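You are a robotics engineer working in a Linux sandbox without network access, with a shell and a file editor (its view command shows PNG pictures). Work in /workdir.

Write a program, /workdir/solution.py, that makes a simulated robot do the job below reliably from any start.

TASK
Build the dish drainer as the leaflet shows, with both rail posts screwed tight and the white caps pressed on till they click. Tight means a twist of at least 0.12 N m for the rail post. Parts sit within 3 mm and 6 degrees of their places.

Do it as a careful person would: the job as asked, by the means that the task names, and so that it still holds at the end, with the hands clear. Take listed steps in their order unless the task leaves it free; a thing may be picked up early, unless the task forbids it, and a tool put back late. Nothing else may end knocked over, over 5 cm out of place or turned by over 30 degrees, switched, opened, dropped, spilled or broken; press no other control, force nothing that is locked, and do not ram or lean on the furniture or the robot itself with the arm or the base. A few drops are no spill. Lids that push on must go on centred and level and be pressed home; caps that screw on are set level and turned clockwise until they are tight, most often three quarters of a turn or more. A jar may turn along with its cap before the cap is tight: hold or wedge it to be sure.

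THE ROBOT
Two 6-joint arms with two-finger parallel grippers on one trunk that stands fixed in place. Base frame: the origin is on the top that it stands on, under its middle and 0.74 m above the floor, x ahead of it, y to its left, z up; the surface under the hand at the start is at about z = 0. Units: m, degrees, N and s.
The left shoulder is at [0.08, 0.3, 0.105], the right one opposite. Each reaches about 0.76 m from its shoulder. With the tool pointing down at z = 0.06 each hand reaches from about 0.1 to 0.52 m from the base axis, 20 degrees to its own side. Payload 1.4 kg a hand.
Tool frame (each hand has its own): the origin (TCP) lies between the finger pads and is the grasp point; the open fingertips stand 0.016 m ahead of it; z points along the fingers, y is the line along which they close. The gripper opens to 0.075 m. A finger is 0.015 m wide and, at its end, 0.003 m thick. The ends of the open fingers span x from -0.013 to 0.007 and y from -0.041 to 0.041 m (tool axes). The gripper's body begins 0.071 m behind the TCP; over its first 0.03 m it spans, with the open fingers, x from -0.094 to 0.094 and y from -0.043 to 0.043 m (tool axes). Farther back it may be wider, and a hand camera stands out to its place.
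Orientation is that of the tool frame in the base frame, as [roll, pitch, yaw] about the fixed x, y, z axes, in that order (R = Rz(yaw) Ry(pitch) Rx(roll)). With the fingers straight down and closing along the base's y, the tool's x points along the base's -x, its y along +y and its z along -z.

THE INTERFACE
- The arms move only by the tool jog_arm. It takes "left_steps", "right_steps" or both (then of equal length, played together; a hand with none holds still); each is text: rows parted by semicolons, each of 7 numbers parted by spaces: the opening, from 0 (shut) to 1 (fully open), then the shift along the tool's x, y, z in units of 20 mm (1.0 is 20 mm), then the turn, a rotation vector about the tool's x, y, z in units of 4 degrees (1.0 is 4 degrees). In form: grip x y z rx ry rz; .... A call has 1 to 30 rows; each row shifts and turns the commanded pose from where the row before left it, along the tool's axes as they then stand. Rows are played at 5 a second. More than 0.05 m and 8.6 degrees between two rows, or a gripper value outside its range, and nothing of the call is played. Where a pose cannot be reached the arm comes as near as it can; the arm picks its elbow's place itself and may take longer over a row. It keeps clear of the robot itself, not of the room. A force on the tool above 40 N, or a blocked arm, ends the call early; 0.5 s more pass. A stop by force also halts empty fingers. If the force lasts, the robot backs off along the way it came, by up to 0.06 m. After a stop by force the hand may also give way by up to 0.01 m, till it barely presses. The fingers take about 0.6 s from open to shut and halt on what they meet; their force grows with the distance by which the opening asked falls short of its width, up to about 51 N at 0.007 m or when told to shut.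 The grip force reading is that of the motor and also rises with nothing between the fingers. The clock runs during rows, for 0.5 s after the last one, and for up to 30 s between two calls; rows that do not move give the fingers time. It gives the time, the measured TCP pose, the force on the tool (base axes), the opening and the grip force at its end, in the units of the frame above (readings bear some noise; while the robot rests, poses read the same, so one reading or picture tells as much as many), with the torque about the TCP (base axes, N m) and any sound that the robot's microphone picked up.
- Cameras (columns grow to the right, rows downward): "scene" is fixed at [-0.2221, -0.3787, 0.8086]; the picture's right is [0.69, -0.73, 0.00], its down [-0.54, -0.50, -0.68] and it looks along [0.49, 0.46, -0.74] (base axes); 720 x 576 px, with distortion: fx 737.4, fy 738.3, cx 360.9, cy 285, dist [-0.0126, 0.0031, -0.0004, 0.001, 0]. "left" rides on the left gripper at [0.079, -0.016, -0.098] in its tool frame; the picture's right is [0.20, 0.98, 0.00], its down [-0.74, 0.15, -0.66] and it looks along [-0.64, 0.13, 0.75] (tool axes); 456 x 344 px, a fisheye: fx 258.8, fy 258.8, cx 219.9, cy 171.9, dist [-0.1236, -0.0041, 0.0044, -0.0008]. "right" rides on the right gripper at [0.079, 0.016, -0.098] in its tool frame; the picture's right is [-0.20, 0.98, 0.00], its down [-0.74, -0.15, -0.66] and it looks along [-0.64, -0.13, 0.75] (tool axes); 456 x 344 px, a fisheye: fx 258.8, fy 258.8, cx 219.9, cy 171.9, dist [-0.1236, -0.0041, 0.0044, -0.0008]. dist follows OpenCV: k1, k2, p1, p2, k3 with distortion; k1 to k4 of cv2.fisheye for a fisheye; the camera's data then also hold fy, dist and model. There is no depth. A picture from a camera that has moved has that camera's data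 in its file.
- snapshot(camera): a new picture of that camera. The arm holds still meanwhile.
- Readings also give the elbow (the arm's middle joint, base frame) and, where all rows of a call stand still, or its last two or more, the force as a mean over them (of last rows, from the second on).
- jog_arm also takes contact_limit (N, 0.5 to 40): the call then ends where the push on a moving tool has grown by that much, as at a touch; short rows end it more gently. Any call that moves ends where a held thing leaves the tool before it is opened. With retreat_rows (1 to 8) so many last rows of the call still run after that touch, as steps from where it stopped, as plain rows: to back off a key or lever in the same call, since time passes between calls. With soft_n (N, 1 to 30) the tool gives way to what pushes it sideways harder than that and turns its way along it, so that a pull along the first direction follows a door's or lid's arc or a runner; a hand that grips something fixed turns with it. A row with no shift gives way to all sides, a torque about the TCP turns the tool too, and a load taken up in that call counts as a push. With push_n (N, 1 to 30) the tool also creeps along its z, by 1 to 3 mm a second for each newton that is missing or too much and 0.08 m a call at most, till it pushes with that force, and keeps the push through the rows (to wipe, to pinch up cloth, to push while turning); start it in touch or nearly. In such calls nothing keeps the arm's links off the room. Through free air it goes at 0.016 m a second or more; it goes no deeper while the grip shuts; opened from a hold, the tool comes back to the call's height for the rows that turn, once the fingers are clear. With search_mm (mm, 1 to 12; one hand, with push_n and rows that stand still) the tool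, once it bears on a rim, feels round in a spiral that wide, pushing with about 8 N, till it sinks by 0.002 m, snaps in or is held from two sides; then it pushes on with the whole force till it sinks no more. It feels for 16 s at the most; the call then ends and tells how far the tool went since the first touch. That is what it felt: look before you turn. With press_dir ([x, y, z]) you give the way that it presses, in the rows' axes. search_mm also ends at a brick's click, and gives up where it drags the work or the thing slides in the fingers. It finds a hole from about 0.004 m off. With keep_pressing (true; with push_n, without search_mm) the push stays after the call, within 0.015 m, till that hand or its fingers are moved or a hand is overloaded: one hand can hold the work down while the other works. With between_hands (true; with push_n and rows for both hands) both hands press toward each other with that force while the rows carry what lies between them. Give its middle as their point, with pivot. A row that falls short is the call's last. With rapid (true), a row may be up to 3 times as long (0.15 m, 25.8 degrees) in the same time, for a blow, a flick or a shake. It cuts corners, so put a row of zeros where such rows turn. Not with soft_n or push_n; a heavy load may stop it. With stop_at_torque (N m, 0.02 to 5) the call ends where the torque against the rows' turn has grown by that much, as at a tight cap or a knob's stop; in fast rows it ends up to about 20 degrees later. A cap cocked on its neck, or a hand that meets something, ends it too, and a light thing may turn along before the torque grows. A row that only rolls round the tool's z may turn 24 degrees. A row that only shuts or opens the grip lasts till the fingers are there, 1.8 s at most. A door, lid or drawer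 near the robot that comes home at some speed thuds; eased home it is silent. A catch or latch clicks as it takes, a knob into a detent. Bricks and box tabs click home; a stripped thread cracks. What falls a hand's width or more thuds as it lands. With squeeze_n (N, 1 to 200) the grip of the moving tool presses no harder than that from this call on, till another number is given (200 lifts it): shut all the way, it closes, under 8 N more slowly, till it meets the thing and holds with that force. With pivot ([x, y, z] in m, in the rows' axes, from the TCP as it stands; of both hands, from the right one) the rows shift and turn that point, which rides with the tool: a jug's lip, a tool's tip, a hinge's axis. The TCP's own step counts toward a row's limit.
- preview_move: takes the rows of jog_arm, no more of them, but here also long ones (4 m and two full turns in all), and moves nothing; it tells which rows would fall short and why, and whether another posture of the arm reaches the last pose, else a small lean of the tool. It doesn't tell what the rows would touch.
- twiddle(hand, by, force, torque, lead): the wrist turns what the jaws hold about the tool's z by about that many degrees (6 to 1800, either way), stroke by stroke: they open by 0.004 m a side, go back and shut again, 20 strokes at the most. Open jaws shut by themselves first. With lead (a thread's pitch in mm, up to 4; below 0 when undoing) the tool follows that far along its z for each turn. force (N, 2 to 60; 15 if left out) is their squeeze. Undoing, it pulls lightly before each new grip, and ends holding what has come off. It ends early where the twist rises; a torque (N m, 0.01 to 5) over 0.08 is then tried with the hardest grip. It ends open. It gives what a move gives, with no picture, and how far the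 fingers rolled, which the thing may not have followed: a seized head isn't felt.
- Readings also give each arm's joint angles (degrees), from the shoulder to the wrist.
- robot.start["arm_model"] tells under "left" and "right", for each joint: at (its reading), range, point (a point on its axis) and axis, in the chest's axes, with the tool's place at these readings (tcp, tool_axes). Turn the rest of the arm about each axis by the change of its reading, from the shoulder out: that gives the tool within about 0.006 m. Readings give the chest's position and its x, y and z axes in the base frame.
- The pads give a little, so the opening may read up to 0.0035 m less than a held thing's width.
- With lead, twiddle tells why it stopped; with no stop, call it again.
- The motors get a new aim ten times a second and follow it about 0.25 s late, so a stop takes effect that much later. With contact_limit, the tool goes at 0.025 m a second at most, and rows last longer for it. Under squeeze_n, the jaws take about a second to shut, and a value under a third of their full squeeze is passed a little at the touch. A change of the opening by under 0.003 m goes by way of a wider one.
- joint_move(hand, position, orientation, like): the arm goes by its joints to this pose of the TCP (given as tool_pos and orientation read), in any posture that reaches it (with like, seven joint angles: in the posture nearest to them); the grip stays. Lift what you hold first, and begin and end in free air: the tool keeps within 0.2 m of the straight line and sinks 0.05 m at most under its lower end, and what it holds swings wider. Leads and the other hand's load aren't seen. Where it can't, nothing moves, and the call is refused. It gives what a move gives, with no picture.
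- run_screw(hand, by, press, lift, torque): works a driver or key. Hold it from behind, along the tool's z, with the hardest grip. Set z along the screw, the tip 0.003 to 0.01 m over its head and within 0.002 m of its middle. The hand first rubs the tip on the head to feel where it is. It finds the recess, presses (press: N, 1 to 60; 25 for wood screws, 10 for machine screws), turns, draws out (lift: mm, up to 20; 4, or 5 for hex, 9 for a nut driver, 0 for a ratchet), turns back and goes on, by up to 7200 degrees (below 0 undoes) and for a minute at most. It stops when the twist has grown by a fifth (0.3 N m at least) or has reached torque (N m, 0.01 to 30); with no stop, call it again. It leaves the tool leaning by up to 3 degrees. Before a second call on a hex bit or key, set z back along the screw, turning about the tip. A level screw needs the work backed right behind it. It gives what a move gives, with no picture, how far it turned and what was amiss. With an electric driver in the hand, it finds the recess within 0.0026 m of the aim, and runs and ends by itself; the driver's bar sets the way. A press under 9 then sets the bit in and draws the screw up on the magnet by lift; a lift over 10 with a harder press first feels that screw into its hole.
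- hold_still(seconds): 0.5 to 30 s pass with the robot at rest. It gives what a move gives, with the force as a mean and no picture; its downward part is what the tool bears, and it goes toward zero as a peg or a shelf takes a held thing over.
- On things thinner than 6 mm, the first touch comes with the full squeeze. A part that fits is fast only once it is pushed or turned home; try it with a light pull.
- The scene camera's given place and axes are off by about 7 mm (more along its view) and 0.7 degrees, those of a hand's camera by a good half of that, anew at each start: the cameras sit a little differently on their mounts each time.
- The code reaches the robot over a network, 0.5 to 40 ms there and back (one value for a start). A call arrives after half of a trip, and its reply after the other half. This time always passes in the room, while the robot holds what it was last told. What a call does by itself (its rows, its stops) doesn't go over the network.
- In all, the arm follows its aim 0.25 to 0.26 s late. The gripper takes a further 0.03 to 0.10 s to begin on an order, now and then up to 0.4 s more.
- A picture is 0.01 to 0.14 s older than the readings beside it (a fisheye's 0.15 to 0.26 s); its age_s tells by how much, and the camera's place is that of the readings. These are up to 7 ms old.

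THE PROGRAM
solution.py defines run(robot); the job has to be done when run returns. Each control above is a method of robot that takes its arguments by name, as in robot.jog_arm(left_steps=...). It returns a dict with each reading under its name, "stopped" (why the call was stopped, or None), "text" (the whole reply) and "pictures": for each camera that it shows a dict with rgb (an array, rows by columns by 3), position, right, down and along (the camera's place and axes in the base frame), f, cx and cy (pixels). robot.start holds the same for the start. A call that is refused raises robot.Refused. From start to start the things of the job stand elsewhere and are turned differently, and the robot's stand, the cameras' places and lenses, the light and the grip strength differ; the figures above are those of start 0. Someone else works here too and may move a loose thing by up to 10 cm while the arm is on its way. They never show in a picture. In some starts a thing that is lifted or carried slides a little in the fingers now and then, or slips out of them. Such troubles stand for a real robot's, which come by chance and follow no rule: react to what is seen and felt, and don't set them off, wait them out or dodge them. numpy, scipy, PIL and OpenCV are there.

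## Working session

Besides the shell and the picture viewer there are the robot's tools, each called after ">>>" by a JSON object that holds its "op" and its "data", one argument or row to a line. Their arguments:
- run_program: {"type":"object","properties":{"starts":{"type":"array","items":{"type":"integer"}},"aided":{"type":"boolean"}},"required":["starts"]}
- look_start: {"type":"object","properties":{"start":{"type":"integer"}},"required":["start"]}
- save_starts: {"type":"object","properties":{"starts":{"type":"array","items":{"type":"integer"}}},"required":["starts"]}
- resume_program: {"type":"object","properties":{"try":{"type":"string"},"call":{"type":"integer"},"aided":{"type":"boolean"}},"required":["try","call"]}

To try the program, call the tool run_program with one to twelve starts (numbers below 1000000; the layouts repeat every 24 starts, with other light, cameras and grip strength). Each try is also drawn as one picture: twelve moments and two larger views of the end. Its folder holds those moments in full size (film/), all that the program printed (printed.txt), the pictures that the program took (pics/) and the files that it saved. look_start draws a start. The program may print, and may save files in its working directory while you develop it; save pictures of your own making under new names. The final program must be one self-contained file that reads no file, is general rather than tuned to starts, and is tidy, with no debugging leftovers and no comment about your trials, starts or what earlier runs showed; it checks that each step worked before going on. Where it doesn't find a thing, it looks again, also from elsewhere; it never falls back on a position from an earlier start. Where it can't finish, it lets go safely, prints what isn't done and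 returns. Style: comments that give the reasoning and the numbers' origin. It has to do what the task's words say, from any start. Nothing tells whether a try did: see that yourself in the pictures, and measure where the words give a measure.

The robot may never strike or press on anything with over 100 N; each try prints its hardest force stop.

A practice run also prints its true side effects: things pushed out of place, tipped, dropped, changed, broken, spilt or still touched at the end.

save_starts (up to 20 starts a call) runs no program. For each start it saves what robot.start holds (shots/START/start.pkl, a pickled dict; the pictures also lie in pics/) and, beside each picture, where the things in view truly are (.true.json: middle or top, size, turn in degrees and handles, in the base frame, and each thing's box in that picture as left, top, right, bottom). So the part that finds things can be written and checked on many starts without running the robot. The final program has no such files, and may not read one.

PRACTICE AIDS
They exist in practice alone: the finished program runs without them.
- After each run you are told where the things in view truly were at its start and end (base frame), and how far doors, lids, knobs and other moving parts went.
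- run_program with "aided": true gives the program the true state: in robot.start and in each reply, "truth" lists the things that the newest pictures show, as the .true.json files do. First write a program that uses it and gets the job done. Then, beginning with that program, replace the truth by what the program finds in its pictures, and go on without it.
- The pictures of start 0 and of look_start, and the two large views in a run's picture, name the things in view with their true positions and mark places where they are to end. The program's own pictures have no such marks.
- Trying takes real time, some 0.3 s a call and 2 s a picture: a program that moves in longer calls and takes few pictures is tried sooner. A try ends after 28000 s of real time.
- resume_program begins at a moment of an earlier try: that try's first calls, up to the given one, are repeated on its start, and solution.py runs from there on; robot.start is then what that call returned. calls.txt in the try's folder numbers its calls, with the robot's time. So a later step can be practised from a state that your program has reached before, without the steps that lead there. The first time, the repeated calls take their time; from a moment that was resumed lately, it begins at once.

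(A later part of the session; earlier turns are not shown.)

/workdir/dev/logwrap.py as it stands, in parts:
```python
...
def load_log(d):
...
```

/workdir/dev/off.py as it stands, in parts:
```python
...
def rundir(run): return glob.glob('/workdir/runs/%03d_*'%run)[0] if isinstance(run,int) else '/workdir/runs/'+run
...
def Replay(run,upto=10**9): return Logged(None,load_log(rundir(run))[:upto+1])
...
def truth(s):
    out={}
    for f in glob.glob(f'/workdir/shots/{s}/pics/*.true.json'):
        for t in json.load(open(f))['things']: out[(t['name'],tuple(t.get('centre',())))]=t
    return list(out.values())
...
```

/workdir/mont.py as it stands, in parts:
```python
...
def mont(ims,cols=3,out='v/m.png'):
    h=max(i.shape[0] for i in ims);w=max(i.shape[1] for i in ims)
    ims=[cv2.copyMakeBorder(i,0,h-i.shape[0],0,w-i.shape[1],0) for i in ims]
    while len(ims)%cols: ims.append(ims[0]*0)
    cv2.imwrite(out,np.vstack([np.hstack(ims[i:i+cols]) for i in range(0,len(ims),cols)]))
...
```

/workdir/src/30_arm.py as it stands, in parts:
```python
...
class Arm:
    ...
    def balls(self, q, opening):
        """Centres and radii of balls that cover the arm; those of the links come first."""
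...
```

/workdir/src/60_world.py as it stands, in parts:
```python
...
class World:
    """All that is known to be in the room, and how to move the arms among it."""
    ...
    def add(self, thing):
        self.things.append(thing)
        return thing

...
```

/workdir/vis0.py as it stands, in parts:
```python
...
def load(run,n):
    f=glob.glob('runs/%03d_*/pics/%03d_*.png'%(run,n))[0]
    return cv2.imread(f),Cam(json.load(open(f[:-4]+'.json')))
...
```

```bash
cd /workdir && cat dev/logwrap.py dev/j1.py dev/ed.py dev/off.py dev/mock.py dev/mw.py; cat /tmp/b.py
```

```text
import pickle, time, sys, os, glob, json, traceback
np.set_printoptions(precision=2, suppress=True, linewidth=200)
RESUME = None
ROBOT = []
def trace(*a): print('[%d]' % (len(ROBOT[-1].log) - 1) if ROBOT else '', *['%.2f' % x if isinstance(x, (float, np.floating)) else x for x in a])
def load_log(d):
    out = []
    with open(d + '/log.pkl', 'rb') as f:
        try:
            while True: out.append(pickle.load(f))
        except EOFError: pass
    if isinstance(out[0], list):
        out = out[0]; fs = sorted(glob.glob(d + '/pics/*.png'), key=lambda f: int(os.path.basename(f).split('_')[0]))
        def P(f): return dict(json.load(open(f[:-4] + '.json')), rgb=np.fromfile(f, np.uint8))
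        out[0][2]['pictures'] = {f.split('_')[-1][:-4]: P(f) for f in fs[:3]}; fs = fs[3:]
        for e in out:
            if e[0] == 'snapshot': e[2]['pictures'] = {e[1]['camera']: P(fs.pop(0))}
    return out
def pack(r): return dict(r, pictures={k: dict(p, rgb=cv2.imencode('.png', np.asarray(p['rgb'])[..., ::-1])[1]) for k, p in r.get('pictures', {}).items()})
def unpack(r): return dict(r, pictures={k: dict(p, rgb=cv2.imdecode(p['rgb'], 1)[..., ::-1].copy()) for k, p in r.get('pictures', {}).items()})
class End(BaseException): pass
class Logged:
    """Logs calls; first replays `past` (a loaded log)."""
    def __init__(s, robot, past=()):
        ROBOT.append(s); s.r = robot; s.past = past; s.log = []; s.f = open('log.pkl', 'wb') if robot else None
        s.Refused = robot.Refused if robot else type('Refused', (Exception,), {})
        s.start = unpack(past[0][2]) if past else robot.start
        s.add(past[0] if past else ('start', {}, pack(robot.start)))
    def add(s, e):
        s.log.append(e)
        if s.f: pickle.dump(e, s.f); s.f.flush()
    def __getattr__(s, name):
        if name.startswith('__'): raise AttributeError(name)
        def call(**kw):
            if len(s.log) < len(s.past):
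                e = s.past[len(s.log)]; assert e[0] == name, (len(s.log), e[0], name); s.add(e)
                if isinstance(e[2], str): raise s.Refused(e[2])
                if len(s.log) == len(s.past): print('--- live from here')
                return unpack(e[2])
            if not s.r: raise End()
            t = time.time()
            try: r = getattr(s.r, name)(**kw)
            except s.Refused as e:
                s.add((name, kw, str(e))); raise
            s.add((name, kw, dict(pack(r), real=time.time() - t)))
            return r
        return call
def run(robot):
    out = sys.stdout; sys.stderr = sys.stdout = open('out.txt', 'w', buffering=1); t = time.time()
    try: main(Logged(robot, load_log('/workdir/runs/' + RESUME[0])[:RESUME[1] + 1] if RESUME else ()))
    except Exception: traceback.print_exc(limit=-4, file=sys.stdout)
    finally: print('real', round(time.time() - t), 'cpu', round(time.process_time())); sys.stdout.close(); sys.stderr = sys.stdout = out


# ---- checkpoints: state_<call>.pkl
G = {}; FROM = None
def skip(job, goal): return False
def checkpoint(job):
    robot = ROBOT[-1] if ROBOT else None
    if not robot or not robot.r: return
    w, e = job.world, job.eyes; names = {id(v): k for k, v in globals().items() if isinstance(v, Kind)}
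    def T(t): return dict(kind=names.get(id(t.kind)) or [s.__dict__ for s in t.kind.solids], parent=w.things.index(t.parent) if t.parent in w.things else None, attrs={k: v for k, v in t.__dict__.items() if k not in ('kind', 'parent')})
    pickle.dump(dict(arms=[{k: v for k, v in a.__dict__.items() if k not in ('robot', 'held', 'reply')} for a in w.arms], things=[T(t) for t in w.things], unseen=[T(t) for t in w.unseen],
                     cal=(e.calibration.state, e.calibration.doubt), grey=[e.grey[a] for a in w.arms], rng=w.random.bit_generator.state), open('state_%d.pkl' % (len(robot.log) - 1), 'wb'))
def restore(job, run, call):
    d = pickle.load(open('/workdir/runs/%s/state_%d.pkl' % (run, call), 'rb')); w, e = job.world, job.eyes
    def T(t):
        if isinstance(t['kind'], str): kind = globals()[t['kind']]
        else:
            ss = [Solid(0, 1, 1) for _ in t['kind']]; [s.__dict__.update(x) for s, x in zip(ss, t['kind'])]; kind = Kind('obstacle', None, *ss)
        th = Thing(kind, pose()); th.__dict__.update(t['attrs']); return th
    w.things = [T(t) for t in d['things']]; w.unseen = [T(t) for t in d['unseen']]; w.table = w.things[0]; w.random.bit_generator.state = d['rng']
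    for th, t in zip(w.things, d['things']): th.parent = None if t['parent'] is None else w.things[t['parent']]
    for a, x, g in zip(w.arms, d['arms'], d['grey']): a.__dict__.update(x); e.grey[a] = g
    job.survey.base = w.of(BASE)[0]; e.calibration = Calibration(w.arms, pose()); e.calibration.state, e.calibration.doubt = d['cal']
def resumed(robot, run, call, offline=False):
    """A job restored at a checkpoint; offline, the rest of the log is replayed."""
    log = load_log('/workdir/runs/' + run); r = Logged(robot, log if offline else log[:call + 1])
    for x in log[1:call + 1]: r.add(x)
    job = G['j'] = Job(r); restore(job, run, call); return job
def main(robot):
    job = G['j'] = resumed(robot.r, *FROM) if FROM else Job(robot)
    job.build()
def which(robot):
    im=np.asarray(robot.start['pictures']['scene']['rgb'],float)
    return min((np.abs(cv2.imread(f)[...,::-1]-im).mean(),int(f.split('/')[3])) for f in glob.glob('/workdir/shots/*/pics/000_scene.png'))[1]
USE_HELD=True
def skip(job,goal):
    s=G.setdefault('s',None)
    if s is None: s=G['s']=which(ROBOT[-1])
    n=sum(p.fitted for p in job.world.of(PLATE_PEG))
    PRESS[PLATE_PEG]=[5,8,11,14,18][min(n,4)]
    if s in (0,1,9,13): return goal.kind not in (POST,RAIL)
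    return goal.kind in (POST,RAIL) or goal.kind is PLATE_PEG and n>=4
def sub(p,a,b,n=1):
    p='/workdir/src/'+p if not p.startswith('/') else p
    s=open(p).read();assert s.count(a)>=1,('missing',p,a);assert n is None or s.count(a)==n,('count',s.count(a),a);open(p,'w').write(s.replace(a,b))
def between(p,a,b,new):
    p='/workdir/src/'+p if not p.startswith('/') else p
    s=open(p).read();assert s.count(a)==1,(s.count(a),a);i=s.index(a);j=s.index(b,i+1) if b else len(s);open(p,'w').write(s[:i]+new+s[j:])
import glob,json,pickle,sys,os,time
sys.path.insert(0,'/workdir')
for _f in sorted(glob.glob('/workdir/src/*.py')): exec(compile(open(_f).read(),_f,'exec'))
from mont import mont
np.set_printoptions(precision=2,suppress=True,linewidth=200)
STARTS=[i for i in range(24) if i not in(18,21)]
def pic(f):
    d=json.load(open(f[:-4]+'.json'));d['rgb']=cv2.imread(f)[...,::-1].copy();return d
def rundir(run): return glob.glob('/workdir/runs/%03d_*'%run)[0] if isinstance(run,int) else '/workdir/runs/'+run
def rpic(run,n): return pic(glob.glob(rundir(run)+'/pics/%03d_*.png'%n)[0])
def spic(s,c): return pic(f'/workdir/shots/{s}/pics/000_{c}.png')
def show(v,sets=(),sc=2,box=None,gamma=1,text=None):
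    im=(255*(np.clip(v.rgb[...,::-1],0,255)/255)**gamma).astype(np.uint8);o=np.zeros(2)
    if box is not None:
        x0,y0,x1,y1=[int(b) for b in box];im=cv2.copyMakeBorder(im,300,300,300,300,0)[y0+300:y1+300,x0+300:x1+300];o=np.array([x0,y0])
    im=cv2.resize(im,None,fx=sc,fy=sc,interpolation=cv2.INTER_CUBIC)
    for pts,col in zip(sets,[(0,255,0),(0,0,255),(255,255,0),(255,0,255),(0,255,255),(255,0,0)]*9):
        for p in np.reshape(pts,(-1,2)):
            if np.all(np.abs(p)<3000): cv2.circle(im,tuple(int(round(c*16)) for c in((p-o+.5)*sc-.5)),16,col,-1,cv2.LINE_AA,4)
    if v.fisheye: im=im[::-1,::-1].copy()
    if text: cv2.putText(im,str(text),(3,14),0,0.5,(0,255,255),1)
    return im
exec(open('/workdir/dev/logwrap.py').read())
def Replay(run,upto=10**9): return Logged(None,load_log(rundir(run))[:upto+1])
def v8():
    V=pickle.load(open('/workdir/dev/v8.pkl','rb'));out={}
    for k,vs in V.items():
        for i,d in enumerate(vs):
            P=d['pose'];v=View(dict(rgb=d['rgb'],f=d['f'][0],fy=d['f'][1],cx=d['c'][0],cy=d['c'][1],model='fisheye',dist=d['dist'],right=P[:3,0],down=P[:3,1],along=P[:3,2],position=P[:3,3]));v.open=d['open'];out[k+str(i)]=v
    return out
def ortho(v,T,u,w,res=0.25,step=10,gamma=0.8):
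    """picture of plane T (x right,y up) over ranges u,w in mm"""
    us=np.arange(u[0],u[1],res);ws=np.arange(w[1],w[0],-res)
    P=np.stack(np.broadcast_arrays(us[None],ws[:,None],0.),-1)*MM
    px=v.project(apply(T,P.reshape(-1,3))).reshape(len(ws),len(us),2).astype(np.float32)
    im=cv2.remap(v.rgb,px[...,0],px[...,1],cv2.INTER_CUBIC)[...,::-1];im=(255*(np.clip(im,0,255)/255)**gamma).astype(np.uint8).copy()
    if step:
        for a in range(int(np.ceil(u[0]/step))*step,int(u[1]),step):
            x=int(round((a-u[0])/res))
            if (a//step)%2==0: cv2.putText(im,str(a),(x-8,10),0,0.35,(0,255,255),1)
            for b in range(int(np.ceil(w[0]/step))*step,int(w[1]),step):
                y=int(round((w[1]-b)/res));cv2.circle(im,(x,y),1,(255,255,0),-1)
                if (b//step)%2==0: cv2.putText(im,str(b),(0,y+4),0,0.35,(0,255,255),1)
    return im
def replay_views(run,*files,quiet=True):
    import io,contextlib
    for f in files: exec(compile(open('/workdir/dev/'+f).read(),f,'exec'),globals())
    ALL=[];_l=Arm.look
    def lk(s,*a,**k): v=_l(s,*a,**k);v.call=len(s.robot.log)-1;ALL.append(v);return v
    Arm.look=lk
    with contextlib.redirect_stdout(io.StringIO() if quiet else sys.stdout):
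        try: main(Replay(run))
        except (End,AssertionError): pass
    Arm.look=_l
    return ALL
def side(v,p,u,w,res,step=10):
    d=p-v.eye;az=np.arctan2(d[1],d[0])
    return ortho(v,flat_pose(p[0],p[1],az-np.pi/2,p[2])@spin(0,np.pi/2),u,w,res,step)
def truth(s):
    out={}
    for f in glob.glob(f'/workdir/shots/{s}/pics/*.true.json'):
        for t in json.load(open(f))['things']: out[(t['name'],tuple(t.get('centre',())))]=t
    return list(out.values())
def snaps(run,sel=None,sc=1,cols=4,gamma=1):
    ims=[]
    for i,(n,kw,r) in enumerate(load_log(rundir(run))):
        if n=='snapshot' and (sel is None or i in sel):
            ims.append(show(View(list(unpack(r)['pictures'].values())[0]),sc=sc,text=f"{i} {kw['camera']}",gamma=gamma))
    mont(ims,cols)
STD={'taken','stopped','text','clock','chest position','chest axes','pictures','real','truth','arm_model'}
def events(run):
    for i,(n,kw,r) in enumerate(load_log(rundir(run))):
        if isinstance(r,str): print(i,n,'REFUSED',r);continue
        x={k:v for k,v in r.items() if k not in STD and not k.startswith(('left_','right_')) and 'allow' not in k and 'mean' not in k}
        ls=[l for l in r.get('text','').split('\n') if l.split(':')[0] not in r and l.strip() and n!='snapshot' and i]
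        if x or ls or r.get('stopped'): print(i,n,x,ls,r.get('stopped'))
def track(run,name,a=0,b=9999):
    last=None
    for i,(n,kw,r) in enumerate(load_log(rundir(run))):
        if a<=i<=b and not isinstance(r,str) and n=='snapshot':
            t=[(*[round(c*1000,1) for c in t['centre']],t['yaw']) for t in r.get('truth',[]) if t['name']==name]
            if t and t!=last: print(i,*t);last=t
def aim_history(run):
    """per jog call: (call, side, aims rows (joint), q after, q before, reply, kw)"""
    log=load_log(rundir(run));robot=Logged(None,log);A={h:Arm(robot,h) for h in('left','right')};T={h:a.read.copy() for h,a in A.items()};out=[]
    for i,(n,kw,r) in enumerate(log):
        if isinstance(r,str) or i==0 or n=='snapshot': continue
        if n=='joint_move': T[kw['hand']]=pose(kw['position'],Rotation.from_euler('xyz',kw['orientation'],degrees=True).as_matrix())
        for h,a in A.items():
            q0=a.q;a.note(r)
            if h+'_steps' in kw:
                Ts=[T[h]]
                for row in kw[h+'_steps'].split(';'):
                    v=np.array(row.split(),float);Ts.append(Ts[-1]@nudge(np.r_[v[1:4]*.02,v[4:]*4*DEG]))
                T[h]=a.read.copy() if r['stopped'] else Ts[-1];out.append((i,a,a.solve(np.array(Ts)),a.q.copy(),q0,r,kw))
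    return out,log
class Mock:
    """Ideal kinematic robot (pictures are the start's)."""
    class Refused(Exception): pass
    def __init__(s,n):
        s.start=pickle.load(open(f'/workdir/shots/{n}/start.pkl','rb'));s.st={k:v for k,v in s.start.items() if k!='pictures'};s.st.update(stopped=None,text='');s.log=[0]
        s.T={h:pose(s.st[h+'_tool_pos'],Rotation.from_euler('xyz',s.st[h+'_orientation'],degrees=True).as_matrix()) for h in('left','right')}
        s.arm={h:Arm(s,h) for h in s.T};s.q={h:a.q.copy() for h,a in s.arm.items()}
    def rep(s,dt):
        s.st['clock']+=dt;s.log.append(0)
        for h in s.T:
            T=s.arm[h].frames(s.q[h])[-1]
            s.st[h+'_tool_pos']=T[:3,3].tolist();s.st[h+'_orientation']=Rotation.from_matrix(T[:3,:3]).as_euler('xyz',degrees=True).tolist()
        return dict(s.st)
    def pull(s,h): a=s.arm[h].solve(s.T[h]);s.q[h]=np.clip(s.q[h],a-FRICTION,a+FRICTION)
    def jog_arm(s,**kw):
        for h in s.T:
            if h+'_steps' in kw:
                rows=kw[h+'_steps'].split(';')
                for row in rows:
                    v=np.array(row.split(),float);s.T[h]=s.T[h]@nudge(np.r_[v[1:4]*.02,v[4:]*4*DEG]);s.st[h+'_gripper_width']=v[0]*.075;s.pull(h)
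        return s.rep(.5+.2*len(rows))
    def joint_move(s,hand,position,orientation):
        s.T[hand]=pose(position,Rotation.from_euler('xyz',orientation,degrees=True).as_matrix());s.pull(hand);return s.rep(1)
    def snapshot(s,camera): s.rep(0);s.snaps=getattr(s,'snaps',0)+1;return dict(pictures=s.start['pictures'])
exec(open('/workdir/dev/mock.py').read())
CAPS={1:[(120,71),(33,109),(532,-104)],2:[(100,114),(435,-173),(375,-265)],6:[(137,-120),(70,42),(451,-153)],9:[(185,-169),(102,-8),(235,-220)],13:[(205,-135),(12,-195),(31,-78)],17:[(151,50),(206,-24),(211,146)],19:[(105,83),(140,206),(242,-226)],8:[(181,95),(60,86),(103,172)],11:[(183,-230),(207,86),(145,-25)],16:[(134,211),(555,-115),(220,-119)],22:[(157,170),(131,117),(110,-44)],23:[(380,-77),(230,12),(66,-51)],0:[(175,50),(120,-10),(210,-130)]}
def mock_world(s):
    robot=Mock(s);w=World(robot);tr=truth(s)
    for a in w.arms: a.move(np.linspace(a.q,PARKED,11)[1:])
    P=lambda t,z=0:flat_pose(*t['centre'][:2],t['yaw']*DEG,z);get=lambda n:[t for t in tr if t['name']==n]
    base=w.add(Thing(BASE,P(get('drainer base')[0])));w.add(Thing(RAIL,P(get('cloth rail')[0])));w.add(Thing(CUP,P(get('cutlery cup')[0])))
    for kind,name in((LONG_HOLDER,'plate peg'),(SHORT_HOLDER,'glass peg')):
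        ts=get(name);yaw=(ts[0]['yaw']+90)*DEG if ts else 0;c=apply(spin(2,-yaw),np.array([t['centre'] for t in ts] or [(.33,base.pose[1,3]-.25,0)]))
        o=(c[:,0].min()+.09,c[:,1].min()+.027) if kind is LONG_HOLDER else (c[:,0].min()+.05,c[0,1]-.025)
        T=spin(2,yaw)@shift(*o) if s!=20 or kind is LONG_HOLDER else flat_pose(.3,-.233,0)
        h=w.add(Thing(kind,T));w.things+=[Thing(k,T@pose(np.array(at)*MM),h) for k,at in SLOTS[kind]]
    for x,y in CAPS.get(s,[]): w.add(Thing(CAP,shift(x*MM,y*MM)))
    x=apply(base.pose,BASE.skin())[:,0].max()+.015
    w.add(Thing(LEAFLET,shift(x,base.pose[1,3]+{13:-.08,23:-.03,2:-.05,17:.04,19:.04}.get(s,0))@spin(1,LEAFLET_LEAN)))
    w.unseen=[wall(max(.44,.02+max(apply(t.pose,t.kind.skin())[:,1].max() for t in w.things if t.kind.colour)))]
    return w,base
def goals(w,base):
    B=base.pose;far=lambda ks:sorted(ks,key=lambda k:-apply(B,HOLES[k])[0])
    for k in sorted(POST_HOLES,key=lambda k:-apply(B,HOLES[k])[1]): yield Site(POST,B@pose(HOLES[k]),base,.013,True)
    yield Site(RAIL,B@pose(HOLES[13:].mean(0)+.115*EZ),base,.02,True)
    yield Site(CUP,B@pose(RECESS-CUP_DEPTH*EZ),base,CUP_DEPTH,True)
    for row in(BACK_ROW,FRONT_ROW):
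        for k in sorted(row,key=lambda k:apply(B,HOLES[k])[1]): yield Site(PLATE_PEG,B@pose(HOLES[k]-PEG_DEPTH*EZ),base,PEG_DEPTH,True)
    for k in far(GLASS_HOLES): yield Site(GLASS_PEG,B@pose(HOLES[k]-PEG_DEPTH*EZ),base,PEG_DEPTH,True)
    for g in sorted(w.of(GLASS_PEG),key=lambda g:-g.pose[0,3]): yield Site(CAP,g.pose@shift(z=.135-CAP_DEPTH),g,CAP_DEPTH,True)
def plan_all(s):
    w,base=mock_world(s);pl=Planner(w);o=[];t=time.time()
    for g in goals(w,base):
        parts=sorted([p for p in w.of(g.kind) if not p.fitted],key=lambda p:norm(p.middle[:2]-[.15,.05]))
        txt=g.kind.name.split()[-1][:2] if g.kind not in(PLATE_PEG,GLASS_PEG) else g.kind.name[0]
        for leg in range(3*bool(parts)):
            try: part,arm,place,hold,site=pl.plan(parts,g)
            except Setback: txt+=':FAIL';part,site=parts[0],g
            else: txt+=':%s%d/%.0f'%(arm.side[0].upper(),round(np.arctan2(hold[0,2],-hold[2,2])/DEG),pl.cost)
            part.put(site.pose,site.parent);parts=[part]
            if site is g: part.fitted=True;break
        o.append(txt)
    print(s,*o,'%.0fs'%(time.time()-t),flush=True)
exec(open('/workdir/dev/off.py').read());exec(open('/workdir/dev/mw.py').read())
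for s in (STARTS[int(sys.argv[1])::2] if len(sys.argv)==2 else map(int,sys.argv[2:])): plan_all(s)
```

```bash
cd /workdir && (python3 /tmp/b.py 0 > /tmp/b0.txt 2>&1 & python3 /tmp/b.py 1 > /tmp/b1.txt 2>&1; wait); cat /tmp/b0.txt /tmp/b1.txt | sort -n
```

```text
 no plan [inf, inf] [1.0, 1.7]
 no plan [inf, inf] [2.2, 2.6]
0 po:L42/5 po:R34/2 ra:L42/3 cu:R26/1 p:L34/1 p:L34/1 p:L34/2 p:L34/1 p:L42/2 p:L18/1 p:L50/2 p:L18/1 p:L50/2 p:L50/2 g:R26/1 g:R26/1 g:R18/1 ca:R26/3 ca:L18/3 ca:R18/3 8s
1 po:L26/1 po:L34/2 ra:L-30/5 cu:R34/1 p:L34/1 p:L34/1 p:L34/1 p:L42/2 p:L34/1 p:L42/2 p:L50/2 p:L18/1 p:L50/2 p:L58/5 g:L26/1 g:L26/1 g:L26/1 ca:L18/3 ca:R26/4 ca:R34/3 7s
2 po:L34/2 po:R34/2 ra:L42/4 cu:R18/1 p:L34/1 p:L34/1 p:L34/1 p:L34/1 p:L42/2 p:L42/2 p:L26/1 p:L42/2 p:L10/1 p:L18/1 g:L26/1 g:R26/1 g:R26/1 ca:R26/3 ca:R18/3 ca:R18/3 8s
3 po:L34/2 po:R34/2 ra:L-30/4 cu:R18/1 p:L34/1 p:L26/2 p:L34/1 p:L34/1 p:L34/1 p:L42/2 p:L42/2 p:L42/2 p:L34/1 p:L18/1 g:L26/1 g:R26/1 g:R26/1 ca ca ca 6s
4 po:R58/5 po:R26/1 ra:R42/2 cu:R26/1 p:L34/2 p:L34/2 p:L34/2 p:L34/1 p:L34/1 p:L18/1 p:L18/1 p:L18/1 p:L18/1 p:L18/1 g:R26/1 g:R26/1 g:R18/1 ca ca ca 7s
5 po:L42/5 po:R34/2 ra:L42/3 cu:R26/1 p:L34/1 p:L34/1 p:L34/1 p:L42/2 p:L34/1 p:L50/2 p:L18/1 p:L42/2 p:L42/1 p:L18/1 g:L26/1 g:R26/1 g:R26/1 ca ca ca 6s
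6 po:L34/2 po:R26/1 ra:L-22/5 cu:R18/1 p:L34/1 p:L34/1 p:L34/1 p:L50/2 p:L50/2 p:L18/1 p:L50/2 p:L18/1 p:L50/3 p:L50/2 g:L26/1 g:R26/1 g:R18/1 ca:L18/3 ca:R34/4 ca:R-30/5 8s
7 po:L42/5 po:R34/2 ra:R42/4 cu:R26/1 p:L34/2 p:L34/2 p:L34/1 p:L34/1 p:L42/2 p:L18/1 p:L34/2 p:L42/2 p:L26/1 p:L18/1 g:R26/1 g:R26/1 g:R26/1 ca ca ca 7s
8 po:L34/2 po:R42/2 ra:L34/4 cu:R26/1 p:L34/1 p:L34/1 p:L34/1 p:L34/1 p:L34/1 p:L18/1 p:L26/1 p:L18/1 p:L34/2 p:L42/2 g:L26/1 g:R26/1 g:R26/1 ca:L18/3 ca:L42/4 ca:R42/5 7s
9 po:L42/4 po:R34/2 ra:R42/4 cu:R26/1 p:L34/1 p:L34/1 p:L34/1 p:L34/1 p:L42/2 p:L50/2 p:L18/1 p:L42/2 p:L2/1 p:L18/1 g:L26/1 g:R26/1 g:R26/1 ca:R42/4 ca:R18/3 ca:R18/3 7s
10 po:L26/1 po:L26/1 ra:L-6/11:L-30/6 cu:R34/1 p:L34/1 p:L34/1 p:L34/1 p:L34/1 p:L42/2 p:L18/1 p:L42/2 p:L18/1 p:L50/2 p:L58/3 g:L18/1 g:L18/1 g:L18/1 ca ca ca 7s
11 po:R58/5 po:R34/2 ra:FAIL cu:R26/1 p:L34/1 p:L34/1 p:L34/2 p:L34/1 p:L34/1 p:L18/1 p:L18/1 p:L42/1 p:L18/1 p:L42/2 g:R26/1 g:R18/1 g:R26/1 ca:L18/3 ca:R18/3 ca:R18/4 13s
12 po:R58/5 po:R34/2 ra:R42/3 cu:R26/1 p:L34/1 p:L34/1 p:L34/1 p:L42/2 p:L34/1 p:L50/2 p:L42/2 p:L18/1 p:L42/2 p:L26/1 g:R26/1 g:R26/1 g:R18/1 ca ca ca 6s
13 po:R26/1 po:R18/1 ra:R26/2 cu:L10/1 p:L34/3 p:L-14/2 p:L-6/2 p:L2/3 p:L-6/2 p:L26/1 p:L18/1 p:L18/1 p:L18/1 p:L18/1 g:L34/2 g:L42/2 g:R34/2 ca:L26/3 ca:L-14/6 ca:FAIL 13s
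14 po:R58/5 po:R26/1 ra:L-30/5 cu:R26/1 p:R66/4 p:L34/2 p:L34/1 p:L34/1 p:L34/1 p:L18/1 p:L18/1 p:L18/1 p:L18/1 p:L18/1 g:R26/1 g:R18/1 g:R18/1 ca ca ca 6s
15 po:L50/6 po:R34/2 ra:L42/2 cu:R26/1 p:L-6/4 p:L34/2 p:L34/2 p:L34/1 p:L34/4 p:L42/2 p:L18/1 p:L42/2 p:L50/2 p:L50/2 g:R26/1 g:R18/1 g:R26/1 ca ca ca 5s
16 po:L26/1 po:L34/2 ra:L-30/5 cu:R26/1 p:L34/1 p:L34/1 p:L34/1 p:L34/1 p:L34/2 p:L26/1 p:L18/1 p:L34/1 p:L34/2 p:L42/2 g:L26/1 g:L26/1 g:L26/1 ca:L18/3 ca:R26/3 ca:L-14/6 7s
17 po:R58/5 po:R34/2 ra:L-38/12 cu:R26/1 p:L26/3 p:L34/2 p:L34/2 p:L34/1 p:L26/2 p:L18/1 p:L18/1 p:L18/1 p:L18/1 p:L18/1 g:R26/1 g:R18/1 g:R26/1 ca:L18/3 ca:R18/3 ca:L18/3 8s
19 po:L50/5 po:R34/2 ra:L34/2 cu:R26/1 p:L34/1 p:L34/1 p:L34/2 p:L34/1 p:L42/2 p:L18/1 p:L42/2 p:L18/1 p:L50/2 p:L58/4 g:R26/1 g:R26/1 g:R26/1 ca:L18/3 ca:R18/3 ca:L-14/5 7s
20 po:R50/5 po:R26/1 ra:R34/1 cu:R26/1 p:L34/1 p:L34/1 p:L34/1 p:L34/1 p:L42/2 p:L42/1 p:L18/1 p:L18/1 p:L18/1 p:L18/1 g:R26/1 g:R18/1 g:R18/1 ca ca ca 6s
22 po:R26/1 po:R18/1 ra:R26/2 cu:L26/2 p:L42/3 p:L-22/4 p:L42/3 p:L-22/3 p:L-6/4 p:L42/2 p:L34/2 p:L26/1 p:L34/2 p:L42/2 g:L42/4 g:L50/5 g:R34/2 ca:L18/3 ca:L18/3 ca:L18/3 6s
23 po:R42/2 po:R26/1 ra:R34/1 cu:L42/2 p:L42/2 p:L42/3 p:L50/3 p:L2/3 p:L42/5 p:L26/1 p:L42/2 p:L18/1 p:L42/3 p:L50/3 g:L26/1 g:L34/1 g:L42/7 ca:L42/4 ca:L34/4 ca:L-22/5 6s
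```

View /workdir/start0/pics/000_scene.png

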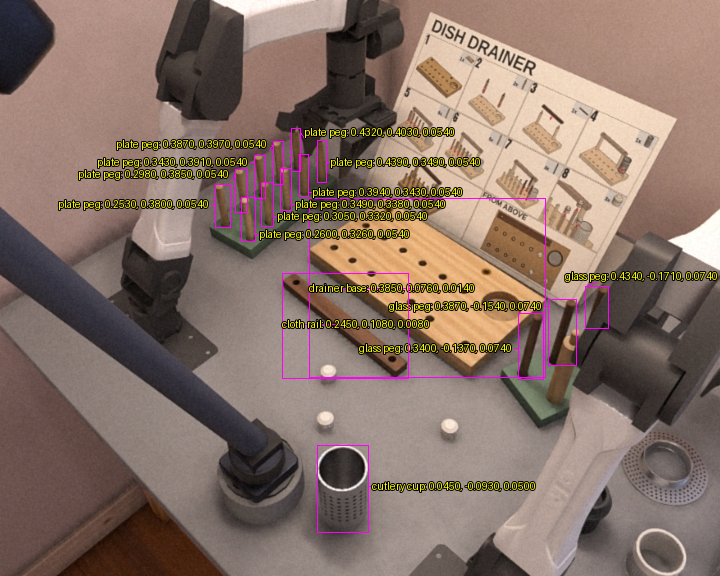

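```bash
cd /workdir && cat > /tmp/a.py <<'E'
exec(open('/workdir/dev/off.py').read())
ims=[cv2.imread(f'/workdir/shots/{s}/pics/000_scene.png') for s in (11,13,17,10)]
mont(ims,2)
for s in (11,13,17,10):
    print(s,[(t['name'],t['centre'],t['yaw']) for t in truth(s) if t['name'] in('cloth rail','drainer base','cutlery cup')])
E
python3 /tmp/a.py
```

```text
11 [('drainer base', [0.363, 0.072, 0.014], -85.0), ('cloth rail', [0.133, 0.294, 0.008], 90.0), ('cutlery cup', [0.185, -0.098, 0.05], 131.0)]
13 [('drainer base', [0.317, 0.069, 0.014], 90.0), ('cloth rail', [0.076, 0.153, 0.008], 159.0), ('cutlery cup', [0.146, -0.014, 0.05], 62.0)]
17 [('drainer base', [0.355, 0.082, 0.014], -87.0), ('cloth rail', [0.176, 0.433, 0.008], -6.0), ('cutlery cup', [0.058, -0.109, 0.05], 159.0)]
10 [('drainer base', [0.372, 0.217, 0.014], -89.0), ('cloth rail', [0.181, 0.272, 0.008], -84.0), ('cutlery cup', [0.142, -0.032, 0.05], 16.0)]
```

View /workdir/v/m.png

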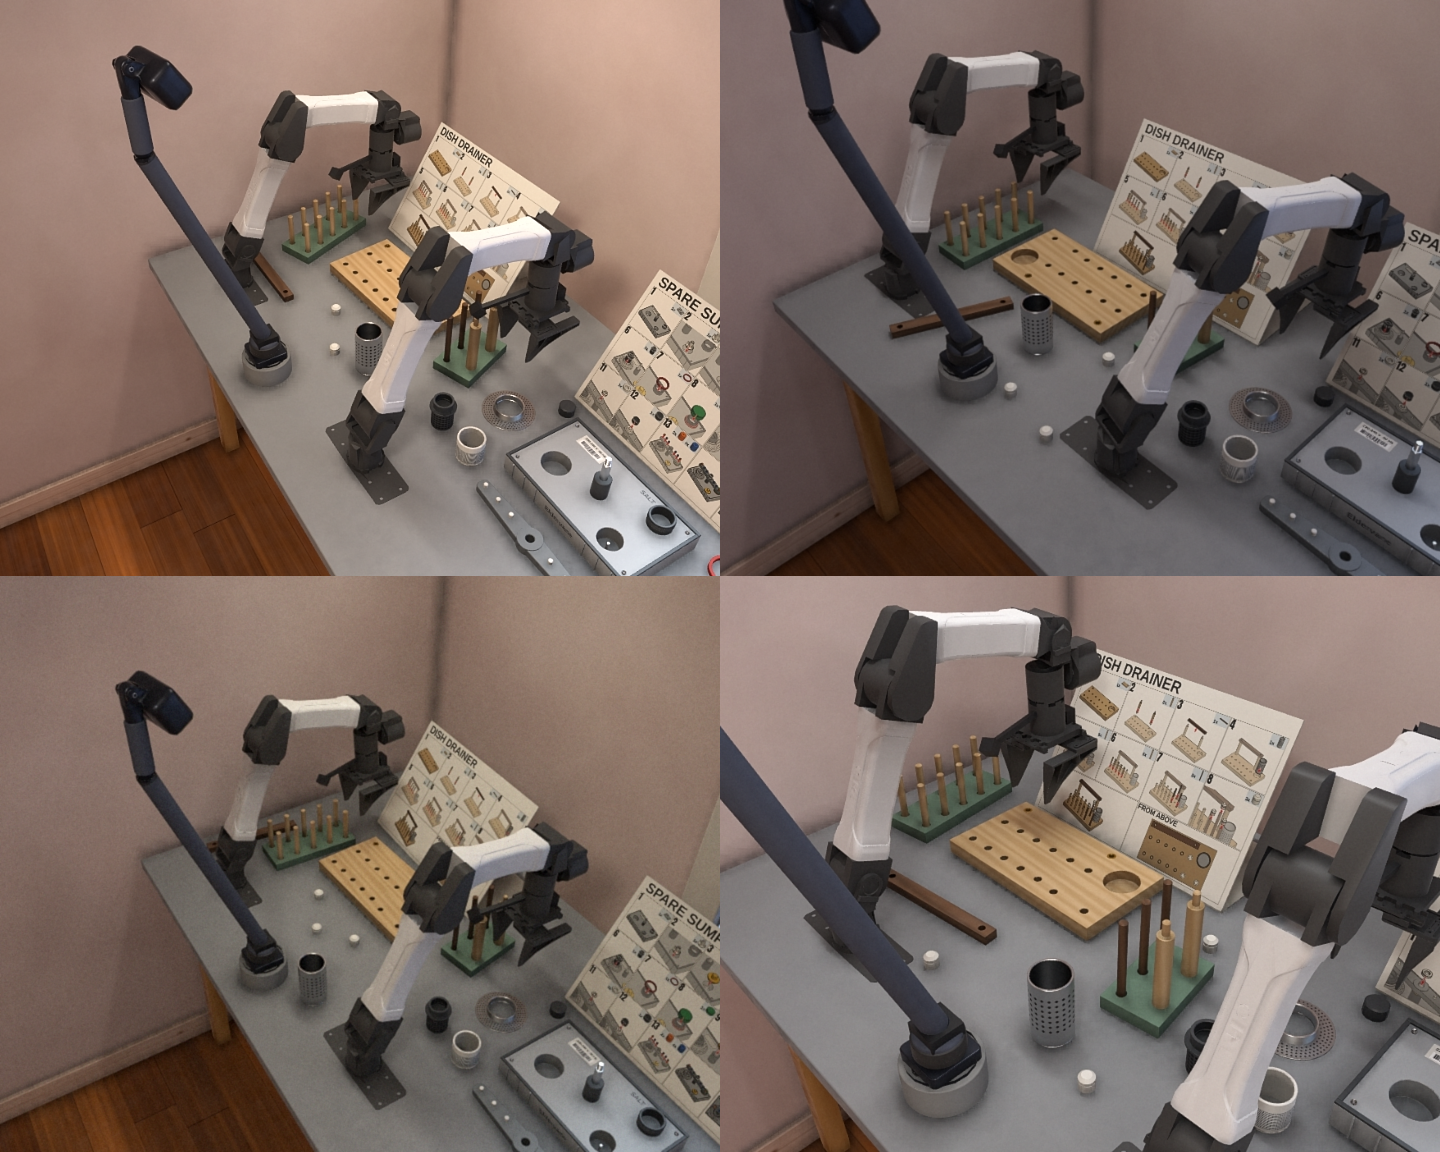

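```bash
cd /workdir && cat dev/p1.py; ls runs | tail -30 | tr '\n' ' '; head -c 3500 runs/021_*/out.txt; python3 - <<'E'
exec(open('/workdir/dev/off.py').read())
L=load_log(rundir(21))
print(len(L))
seen=set()
for n,kw,r in L[1:]:
    t=r if isinstance(r,str) else r['text']
    import re
    k=re.sub(r'[-0-9.]+','#',t)
    if k not in seen: seen.add(k);print(n,{a:b for a,b in r.items() if a not in('pictures',)} if len(seen)<4 and n!='joint_move' else t[:500])
E
```

```text
def main(robot):
    world=World(robot); rng=np.random.default_rng(int(abs(robot.start['left_tool_pos'][0])*1e4)); out=[]
    for arm in world.arms: arm.find_mount(robot.start['pictures'][arm.side]); arm.move(np.linspace(arm.q, PARKED, 11)[1:]); arm.anchor(PARKED)
    world.unseen=[]
    for arm in world.arms:
        n=60000
        p=rng.uniform([-.15,-.45,.01],[.3,.45,.2],(n,3)); p[::2,2]=rng.uniform(.01,.06,n//2)
        T=tool_pose(p,rng.uniform(-np.pi,np.pi,n),rng.uniform(-35,70,n)*DEG); q=arm.solve(T); q=q[arm.room(q)>3*DEG]
        g=world.gaps(arm,q,0.04,[world.table]).min(1); gt=world.gaps(arm,q,0.04).min(1)
        q=q[(g>-0.025)&(g<0.035)&(gt>=np.minimum(g,-0.003))][:450]; print(arm.side,len(q))
        for x in q:
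            st=inverse(arm.frames(PARKED)[-1])@arm.frames(x)[-1]
            row=' '.join('%.5f'%v for v in np.r_[0.04/MAX_OPENING,st[:3,3]/0.02,turn_of(st)/(4*DEG)])
            try: r=robot.r.preview_move(**{arm.side+'_steps':row})['text']
            except robot.Refused as e: r='REF '+str(e)
            out.append((arm.side,x,r))
    pickle.dump(out,open('prev.pkl','wb'))
016_start19 016_start2 016_start20 016_start6 016_start9 017_start11 017_start16 017_start22 017_start23 017_start8 017_start9 018_start0 018_start1 018_start19 018_start2 018_start8 018_start9 019_start2 020_start0 020_start1 020_start13 020_start19 020_start2 020_start8 020_start9 021_start0 021_start1 022_start19 022_start3 022_start8 ==> runs/021_start0/out.txt <==
left 450
right 450
real 222 cpu 4

==> runs/021_start1/out.txt <==
left 450
right 450
real 220 cpu 4
5
jog_arm {'stopped': None, 'text': "clock: 2.9\nleft_tool_pos: [0.2657, 0.3037, 0.3653]\nleft_orientation: [179.0, 50.2, -179.7]\nleft_ft_force: [0.7, -1.9, 2.5]\nleft_wrist_torque: [0.0, 0.02, 0.04]\nleft_gripper_width: 0.075\nleft_gripper_force: 0.1\nleft_joint angles: [-0.2, -25.1, 0.0, 72.9, 82.0, 91.0, 0.0]\nleft_elbow: [-0.0322, 0.3002, 0.3439]\nright_tool_pos: [0.3979, -0.2946, 0.1252]\nright_orientation: [179.4, -0.5, 179.9]\nright_ft_force: [-0.2, 0.2, 0.3]\nright_wrist_torque: [-0.04, 0.0, -0.03]\nright_gripper_width: 0.075\nright_gripper_force: 0.1\nright_joint angles: [0.5, 25.3, 0.0, 73.6, 81.6, 89.4, 0.7]\nright_elbow: [0.193, -0.2989, 0.344]\nleft joints allow a turn about the tool's z of: [130.0, -130.0]\nchest position: [-0.0001, 0.0001, 0.1049]\nchest axes: [[1.0, 0.0, 0.0], [0.0, 1.0, 0.0], [0.0, 0.0, 1.0]]", 'clock': 2.9, 'left_tool_pos': [0.2657, 0.3037, 0.3653], 'left_orientation': [179.0, 50.2, -179.7], 'left_ft_force':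 [0.7, -1.9, 2.5], 'left_wrist_torque': [0.0, 0.02, 0.04], 'left_gripper_width': 0.075, 'left_gripper_force': 0.1, 'left_joint angles': [-0.2, -25.1, 0.0, 72.9, 82.0, 91.0, 0.0], 'left_elbow': [-0.0322, 0.3002, 0.3439], 'right_tool_pos': [0.3979, -0.2946, 0.1252], 'right_orientation': [179.4, -0.5, 179.9], 'right_ft_force': [-0.2, 0.2, 0.3], 'right_wrist_torque': [-0.04, 0.0, -0.03], 'right_gripper_width': 0.075, 'right_gripper_force': 0.1, 'right_joint angles': [0.5, 25.3, 0.0, 73.6, 81.6, 89.4, 0.7], 'right_elbow': [0.193, -0.2989, 0.344], "left joints allow a turn about the tool's z of": [130.0, -130.0], 'chest position': [-0.0001, 0.0001, 0.1049], 'chest axes': [[1.0, 0.0, 0.0], [0.0, 1.0, 0.0], [0.0, 0.0, 1.0]], 'truth': [{'name': 'drainer base', 'centre': [0.372, 0.199, 0.014], 'size': [0.32, 0.17, 0.028], 'yaw': -85.0, 'tilt': 0, 'foot_top_z': [0.0, 0.028]}, {'name': 'plate peg', 'centre': [0.248, 0.473, 0.054], 'size': [0.012, 0.012, 0.095], 'yaw': -89.0, 'tilt': 0, 'foot_top_z': [0.006, 0.101]}, {'name': 'plate peg', 'centre': [0.293, 0.474, 0.054], 'size': [0.012, 0.012, 0.095], 'yaw': -89.0, 'tilt': 0, 'foot_top_z': [0.006, 0.101]}, {'name': 'plate peg', 'centre': [0.338, 0.475, 0.054], 'size': [0.012, 0.012, 0.095], 'yaw': -89.0, 'tilt': 0, 'foot_top_z': [0.006, 0.101]}, {'name': 'plate peg', 'centre': [0.383, 0.476, 0.054], 'size': [0.012, 0.012, 0.095], 'yaw': -89.0, 'tilt': 0, 'foot_top_z': [0.006, 0.101]}, {'name': 'plate peg', 'centre': [0.428, 0.477, 0.054], 'size': [0.012, 0.012, 0.095], 'yaw': -89.0, 'tilt': 0, 'foot_top_z': [0.006, 0.101]}, {'name': 'plate peg', 'centre': [0.249, 0.419, 0.054], 'size': [0.012, 0.012, 0.095], 'yaw': -89.0, 'tilt': 0, 'foot_top_z': [0.006, 0.101]}, {'name': 'plate peg', 'centre': [0.294, 0.42, 0.054], 'size': [0.012, 0.012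, 0.095], 'yaw': -89.0, 'tilt': 0, 'foot_top_z': [0.006, 0.101]}, {'name': 'plate peg', 'centre': [0.339, 0.421, 0.054], 'size': [0.012, 0.012, 0.095], 'yaw': -89.0, 'tilt': 0, 'foot_top_z': [0.006, 0.101]}, {'name': 'plate peg', 'centre': [0.384, 0.422, 0.054], 'size': [0.012, 0.012, 0.095], 'yaw': -89.0, 'tilt': 0, 'foot_top_z': [0.006, 0.101]}, {'name': 'plate peg', 'centre': [0.429, 0.423, 0.054], 'size': [0.012, 0.012, 0.095], 'yaw': -89.0, 'tilt': 0, 'foot_top_z': [0.006, 0.101]}, {'name': 'glass peg', 'centre': [0.325, -0.023, 0.074], 'size': [0.012, 0.012, 0.135], 'yaw': -88.0, 'tilt': 0, 'foot_top_z': [0.006, 0.141]}, {'name': 'glass peg', 'centre': [0.375, -0.021, 0.074], 'size': [0.012, 0.012, 0.135], 'yaw': -88.0, 'tilt': 0, 'foot_top_z': [0.006, 0.141]}, {'name': 'glass peg', 'centre': [0.424, -0.019, 0.074], 'size': [0.012, 0.012, 0.135], 'yaw': -88.0, 'tilt': 0, 'foot_top_z': [0.006, 0.141]}, {'name': 'cloth rail', 'centre': [0.202, 0.26, 0.008], 'size': [0.236, 0.024, 0.016], 'yaw': -77.0, 'tilt': 0, 'foot_top_z': [0.0, 0.016]}, {'name': 'cutlery cup', 'centre': [0.206, -0.058, 0.05], 'size': [0.056, 0.056, 0.1], 'yaw': -136.0, 'tilt': 0, 'foot_top_z': [0.0, 0.1]}], 'real': 2.9362499713897705}
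joint_move clock: 3.6
left_tool_pos: [0.2687, 0.3021, 0.3594]
left_orientation: [179.3, 49.5, -179.9]
left_ft_force: [0.6, 1.4, 2.4]
left_wrist_torque: [0.01, 0.08, 0.02]
left_gripper_width: 0.075
left_gripper_force: 0.0
left_joint angles: [-0.1, -25.2, 0.0, 74.6, 81.1, 90.7, 0.0]
left_elbow: [-0.0322, 0.3002, 0.3439]
right_tool_pos: [0.3979, -0.2947, 0.1252]
right_orientation: [179.4, -0.5, 179.9]
right_ft_force: [-0.8, -0.2, 0.1]
right_wrist_torque: [-0.01, 0.02, 0.02]
right_gripper_width: 0.075
right_gr
jog_arm {'stopped': None, 'text': "clock: 6.2\nleft_tool_pos: [0.269, 0.3019, 0.3595]\nleft_orientation: [179.5, 49.6, -179.9]\nleft_ft_force: [-0.4, -0.3, 1.5]\nleft_wrist_torque: [0.04, 0.04, 0.04]\nleft_gripper_width: 0.075\nleft_gripper_force: 0.1\nleft_joint angles: [-0.2, -25.2, 0.0, 74.6, 81.0, 90.5, 0.0]\nleft_elbow: [-0.0322, 0.3002, 0.3439]\nright_tool_pos: [0.2727, -0.3021, 0.358]\nright_orientation: [-179.3, 50.3, -179.8]\nright_ft_force: [0.1, -0.6, 1.6]\nright_wrist_torque: [0.01, 0.05, 0.0]\nright_gripper_width: 0.075\nright_gripper_force: 0.0\nright_joint angles: [-0.3, -25.7, 0.0, 76.0, 79.4, 90.3, -0.3]\nright_elbow: [-0.0341, -0.3001, 0.3434]\nright joints allow a turn about the tool's z of: [130.0, -130.0]\nchest position: [-0.0001, 0.0001, 0.1049]\nchest axes: [[1.0, 0.0, 0.0], [0.0, 1.0, 0.0], [0.0, 0.0, 1.0]]", 'clock': 6.2, 'left_tool_pos': [0.269, 0.3019, 0.3595], 'left_orientation': [179.5, 49.6, -179.9], 'left_ft_force': [-0.4, -0.3, 1.5], 'left_wrist_torque': [0.04, 0.04, 0.04], 'left_gripper_width': 0.075, 'left_gripper_force': 0.1, 'left_joint angles': [-0.2, -25.2, 0.0, 74.6, 81.0, 90.5, 0.0], 'left_elbow': [-0.0322, 0.3002, 0.3439], 'right_tool_pos': [0.2727, -0.3021, 0.358], 'right_orientation': [-179.3, 50.3, -179.8], 'right_ft_force':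 [0.1, -0.6, 1.6], 'right_wrist_torque': [0.01, 0.05, 0.0], 'right_gripper_width': 0.075, 'right_gripper_force': 0.0, 'right_joint angles': [-0.3, -25.7, 0.0, 76.0, 79.4, 90.3, -0.3], 'right_elbow': [-0.0341, -0.3001, 0.3434], "right joints allow a turn about the tool's z of": [130.0, -130.0], 'chest position': [-0.0001, 0.0001, 0.1049], 'chest axes': [[1.0, 0.0, 0.0], [0.0, 1.0, 0.0], [0.0, 0.0, 1.0]], 'truth': [{'name': 'drainer base', 'centre': [0.372, 0.199, 0.014], 'size': [0.32, 0.17, 0.028], 'yaw': -85.0, 'tilt': 0, 'foot_top_z': [0.0, 0.028]}, {'name': 'plate peg', 'centre': [0.248, 0.473, 0.054], 'size': [0.012, 0.012, 0.095], 'yaw': -89.0, 'tilt': 0, 'foot_top_z': [0.006, 0.101]}, {'name': 'plate peg', 'centre': [0.293, 0.474, 0.054], 'size': [0.012, 0.012, 0.095], 'yaw': -89.0, 'tilt': 0, 'foot_top_z': [0.006, 0.101]}, {'name': 'plate peg', 'centre': [0.338, 0.475, 0.054], 'size': [0.012, 0.012, 0.095], 'yaw': -89.0, 'tilt': 0, 'foot_top_z': [0.006, 0.101]}, {'name': 'plate peg', 'centre': [0.383, 0.476, 0.054], 'size': [0.012, 0.012, 0.095], 'yaw': -89.0, 'tilt': 0, 'foot_top_z': [0.006, 0.101]}, {'name': 'plate peg', 'centre': [0.428, 0.477, 0.054], 'size': [0.012, 0.012, 0.095], 'yaw': -89.0, 'tilt': 0, 'foot_top_z': [0.006, 0.101]}, {'name': 'plate peg', 'centre': [0.249, 0.419, 0.054], 'size': [0.012, 0.012, 0.095], 'yaw': -89.0, 'tilt': 0, 'foot_top_z': [0.006, 0.101]}, {'name': 'plate peg', 'centre': [0.294, 0.42, 0.054], 'size': [0.012, 0.012, 0.095], 'yaw': -89.0, 'tilt': 0, 'foot_top_z': [0.006, 0.101]}, {'name': 'plate peg', 'centre': [0.339, 0.421, 0.054], 'size': [0.012, 0.012, 0.095], 'yaw': -89.0, 'tilt': 0, 'foot_top_z': [0.006, 0.101]}, {'name': 'plate peg', 'centre': [0.384, 0.422, 0.054], 'size': [0.012, 0.012, 0.095], 'yaw': -89.0, 'tilt':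 0, 'foot_top_z': [0.006, 0.101]}, {'name': 'plate peg', 'centre': [0.429, 0.423, 0.054], 'size': [0.012, 0.012, 0.095], 'yaw': -89.0, 'tilt': 0, 'foot_top_z': [0.006, 0.101]}, {'name': 'glass peg', 'centre': [0.325, -0.023, 0.074], 'size': [0.012, 0.012, 0.135], 'yaw': -88.0, 'tilt': 0, 'foot_top_z': [0.006, 0.141]}, {'name': 'glass peg', 'centre': [0.375, -0.021, 0.074], 'size': [0.012, 0.012, 0.135], 'yaw': -88.0, 'tilt': 0, 'foot_top_z': [0.006, 0.141]}, {'name': 'glass peg', 'centre': [0.424, -0.019, 0.074], 'size': [0.012, 0.012, 0.135], 'yaw': -88.0, 'tilt': 0, 'foot_top_z': [0.006, 0.141]}, {'name': 'cloth rail', 'centre': [0.202, 0.26, 0.008], 'size': [0.236, 0.024, 0.016], 'yaw': -77.0, 'tilt': 0, 'foot_top_z': [0.0, 0.016]}, {'name': 'cutlery cup', 'centre': [0.206, -0.058, 0.05], 'size': [0.056, 0.056, 0.1], 'yaw': -136.0, 'tilt': 0, 'foot_top_z': [0.0, 0.1]}], 'real': 2.790487766265869}
```

```bash
cd /workdir && cat > /tmp/a.py <<'E'
exec(open('/workdir/dev/off.py').read())
import re,collections
rows=[];C=collections.Counter();ex={}
for run in('021_start0','021_start1'):
    r=Replay(run);w=World(r);D=pickle.load(open(rundir(run)+'/prev.pkl','rb'))
    for side,q,t in D:
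        k=re.sub(r'[-0-9.]+','#',t);C[k]+=1;ex[k]=t
        a=w.arms[side=='right'];c,rad=a.balls(q[None],0.04);rows.append((c[0]-a.foot,rad,k,a.foot,q,a))
for k,n in C.most_common(8): print(n,ex[k][:420].replace('\n',' | '))
ok=np.array(['short' not in r[2] or 'no row' in r[2].lower() for r in rows]);print(ok.mean())
pickle.dump([(r[0],r[1],r[2],r[3],r[4]) for r in rows],open('/tmp/prev.pkl','wb'))
E
python3 /tmp/a.py
```

```text
548 every row is in reach
210 right hand would fall short: row 1 (row 1: joint 4 at its end (1 is at the shoulder); short by 0.212 m and 13.0 degrees; another posture of the arm reaches the last pose)
190 left hand would fall short: row 1 (row 1: joint 4 at its end (1 is at the shoulder); short by 0.514 m and 60.0 degrees; another posture of the arm reaches the last pose)
119 right hand would fall short: row 1 (row 1: the arm would meet the robot's body; short by 0.062 m and 3.0 degrees; no clear posture reaches the last pose from here; it does with the tool turned by [-13.0, 24.0, -12.0] degrees about the base axes)
118 left hand would fall short: row 1 (row 1: the arm would meet the robot's body; short by 0.06 m and 7.0 degrees; no clear posture reaches the last pose from here; it does with the tool turned by [-12.0, 7.0, -7.0] degrees about the base axes)
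90 left hand would fall short: row 1 (row 1: the arm would meet the robot's body; short by 0.129 m and 32.0 degrees; no clear posture reaches the last pose from here)
88 right hand would fall short: row 1 (row 1: joint 4 at its end (1 is at the shoulder); short by 0.278 m and 58.0 degrees; no clear posture reaches the last pose from here)
87 left hand would fall short: row 1 (row 1: joint 4 at its end (1 is at the shoulder); short by 0.337 m and 119.0 degrees; no clear posture reaches the last pose from here; it does with the tool turned by [24.0, -17.0, -6.0] degrees about the base axes)
0.30444444444444446
```

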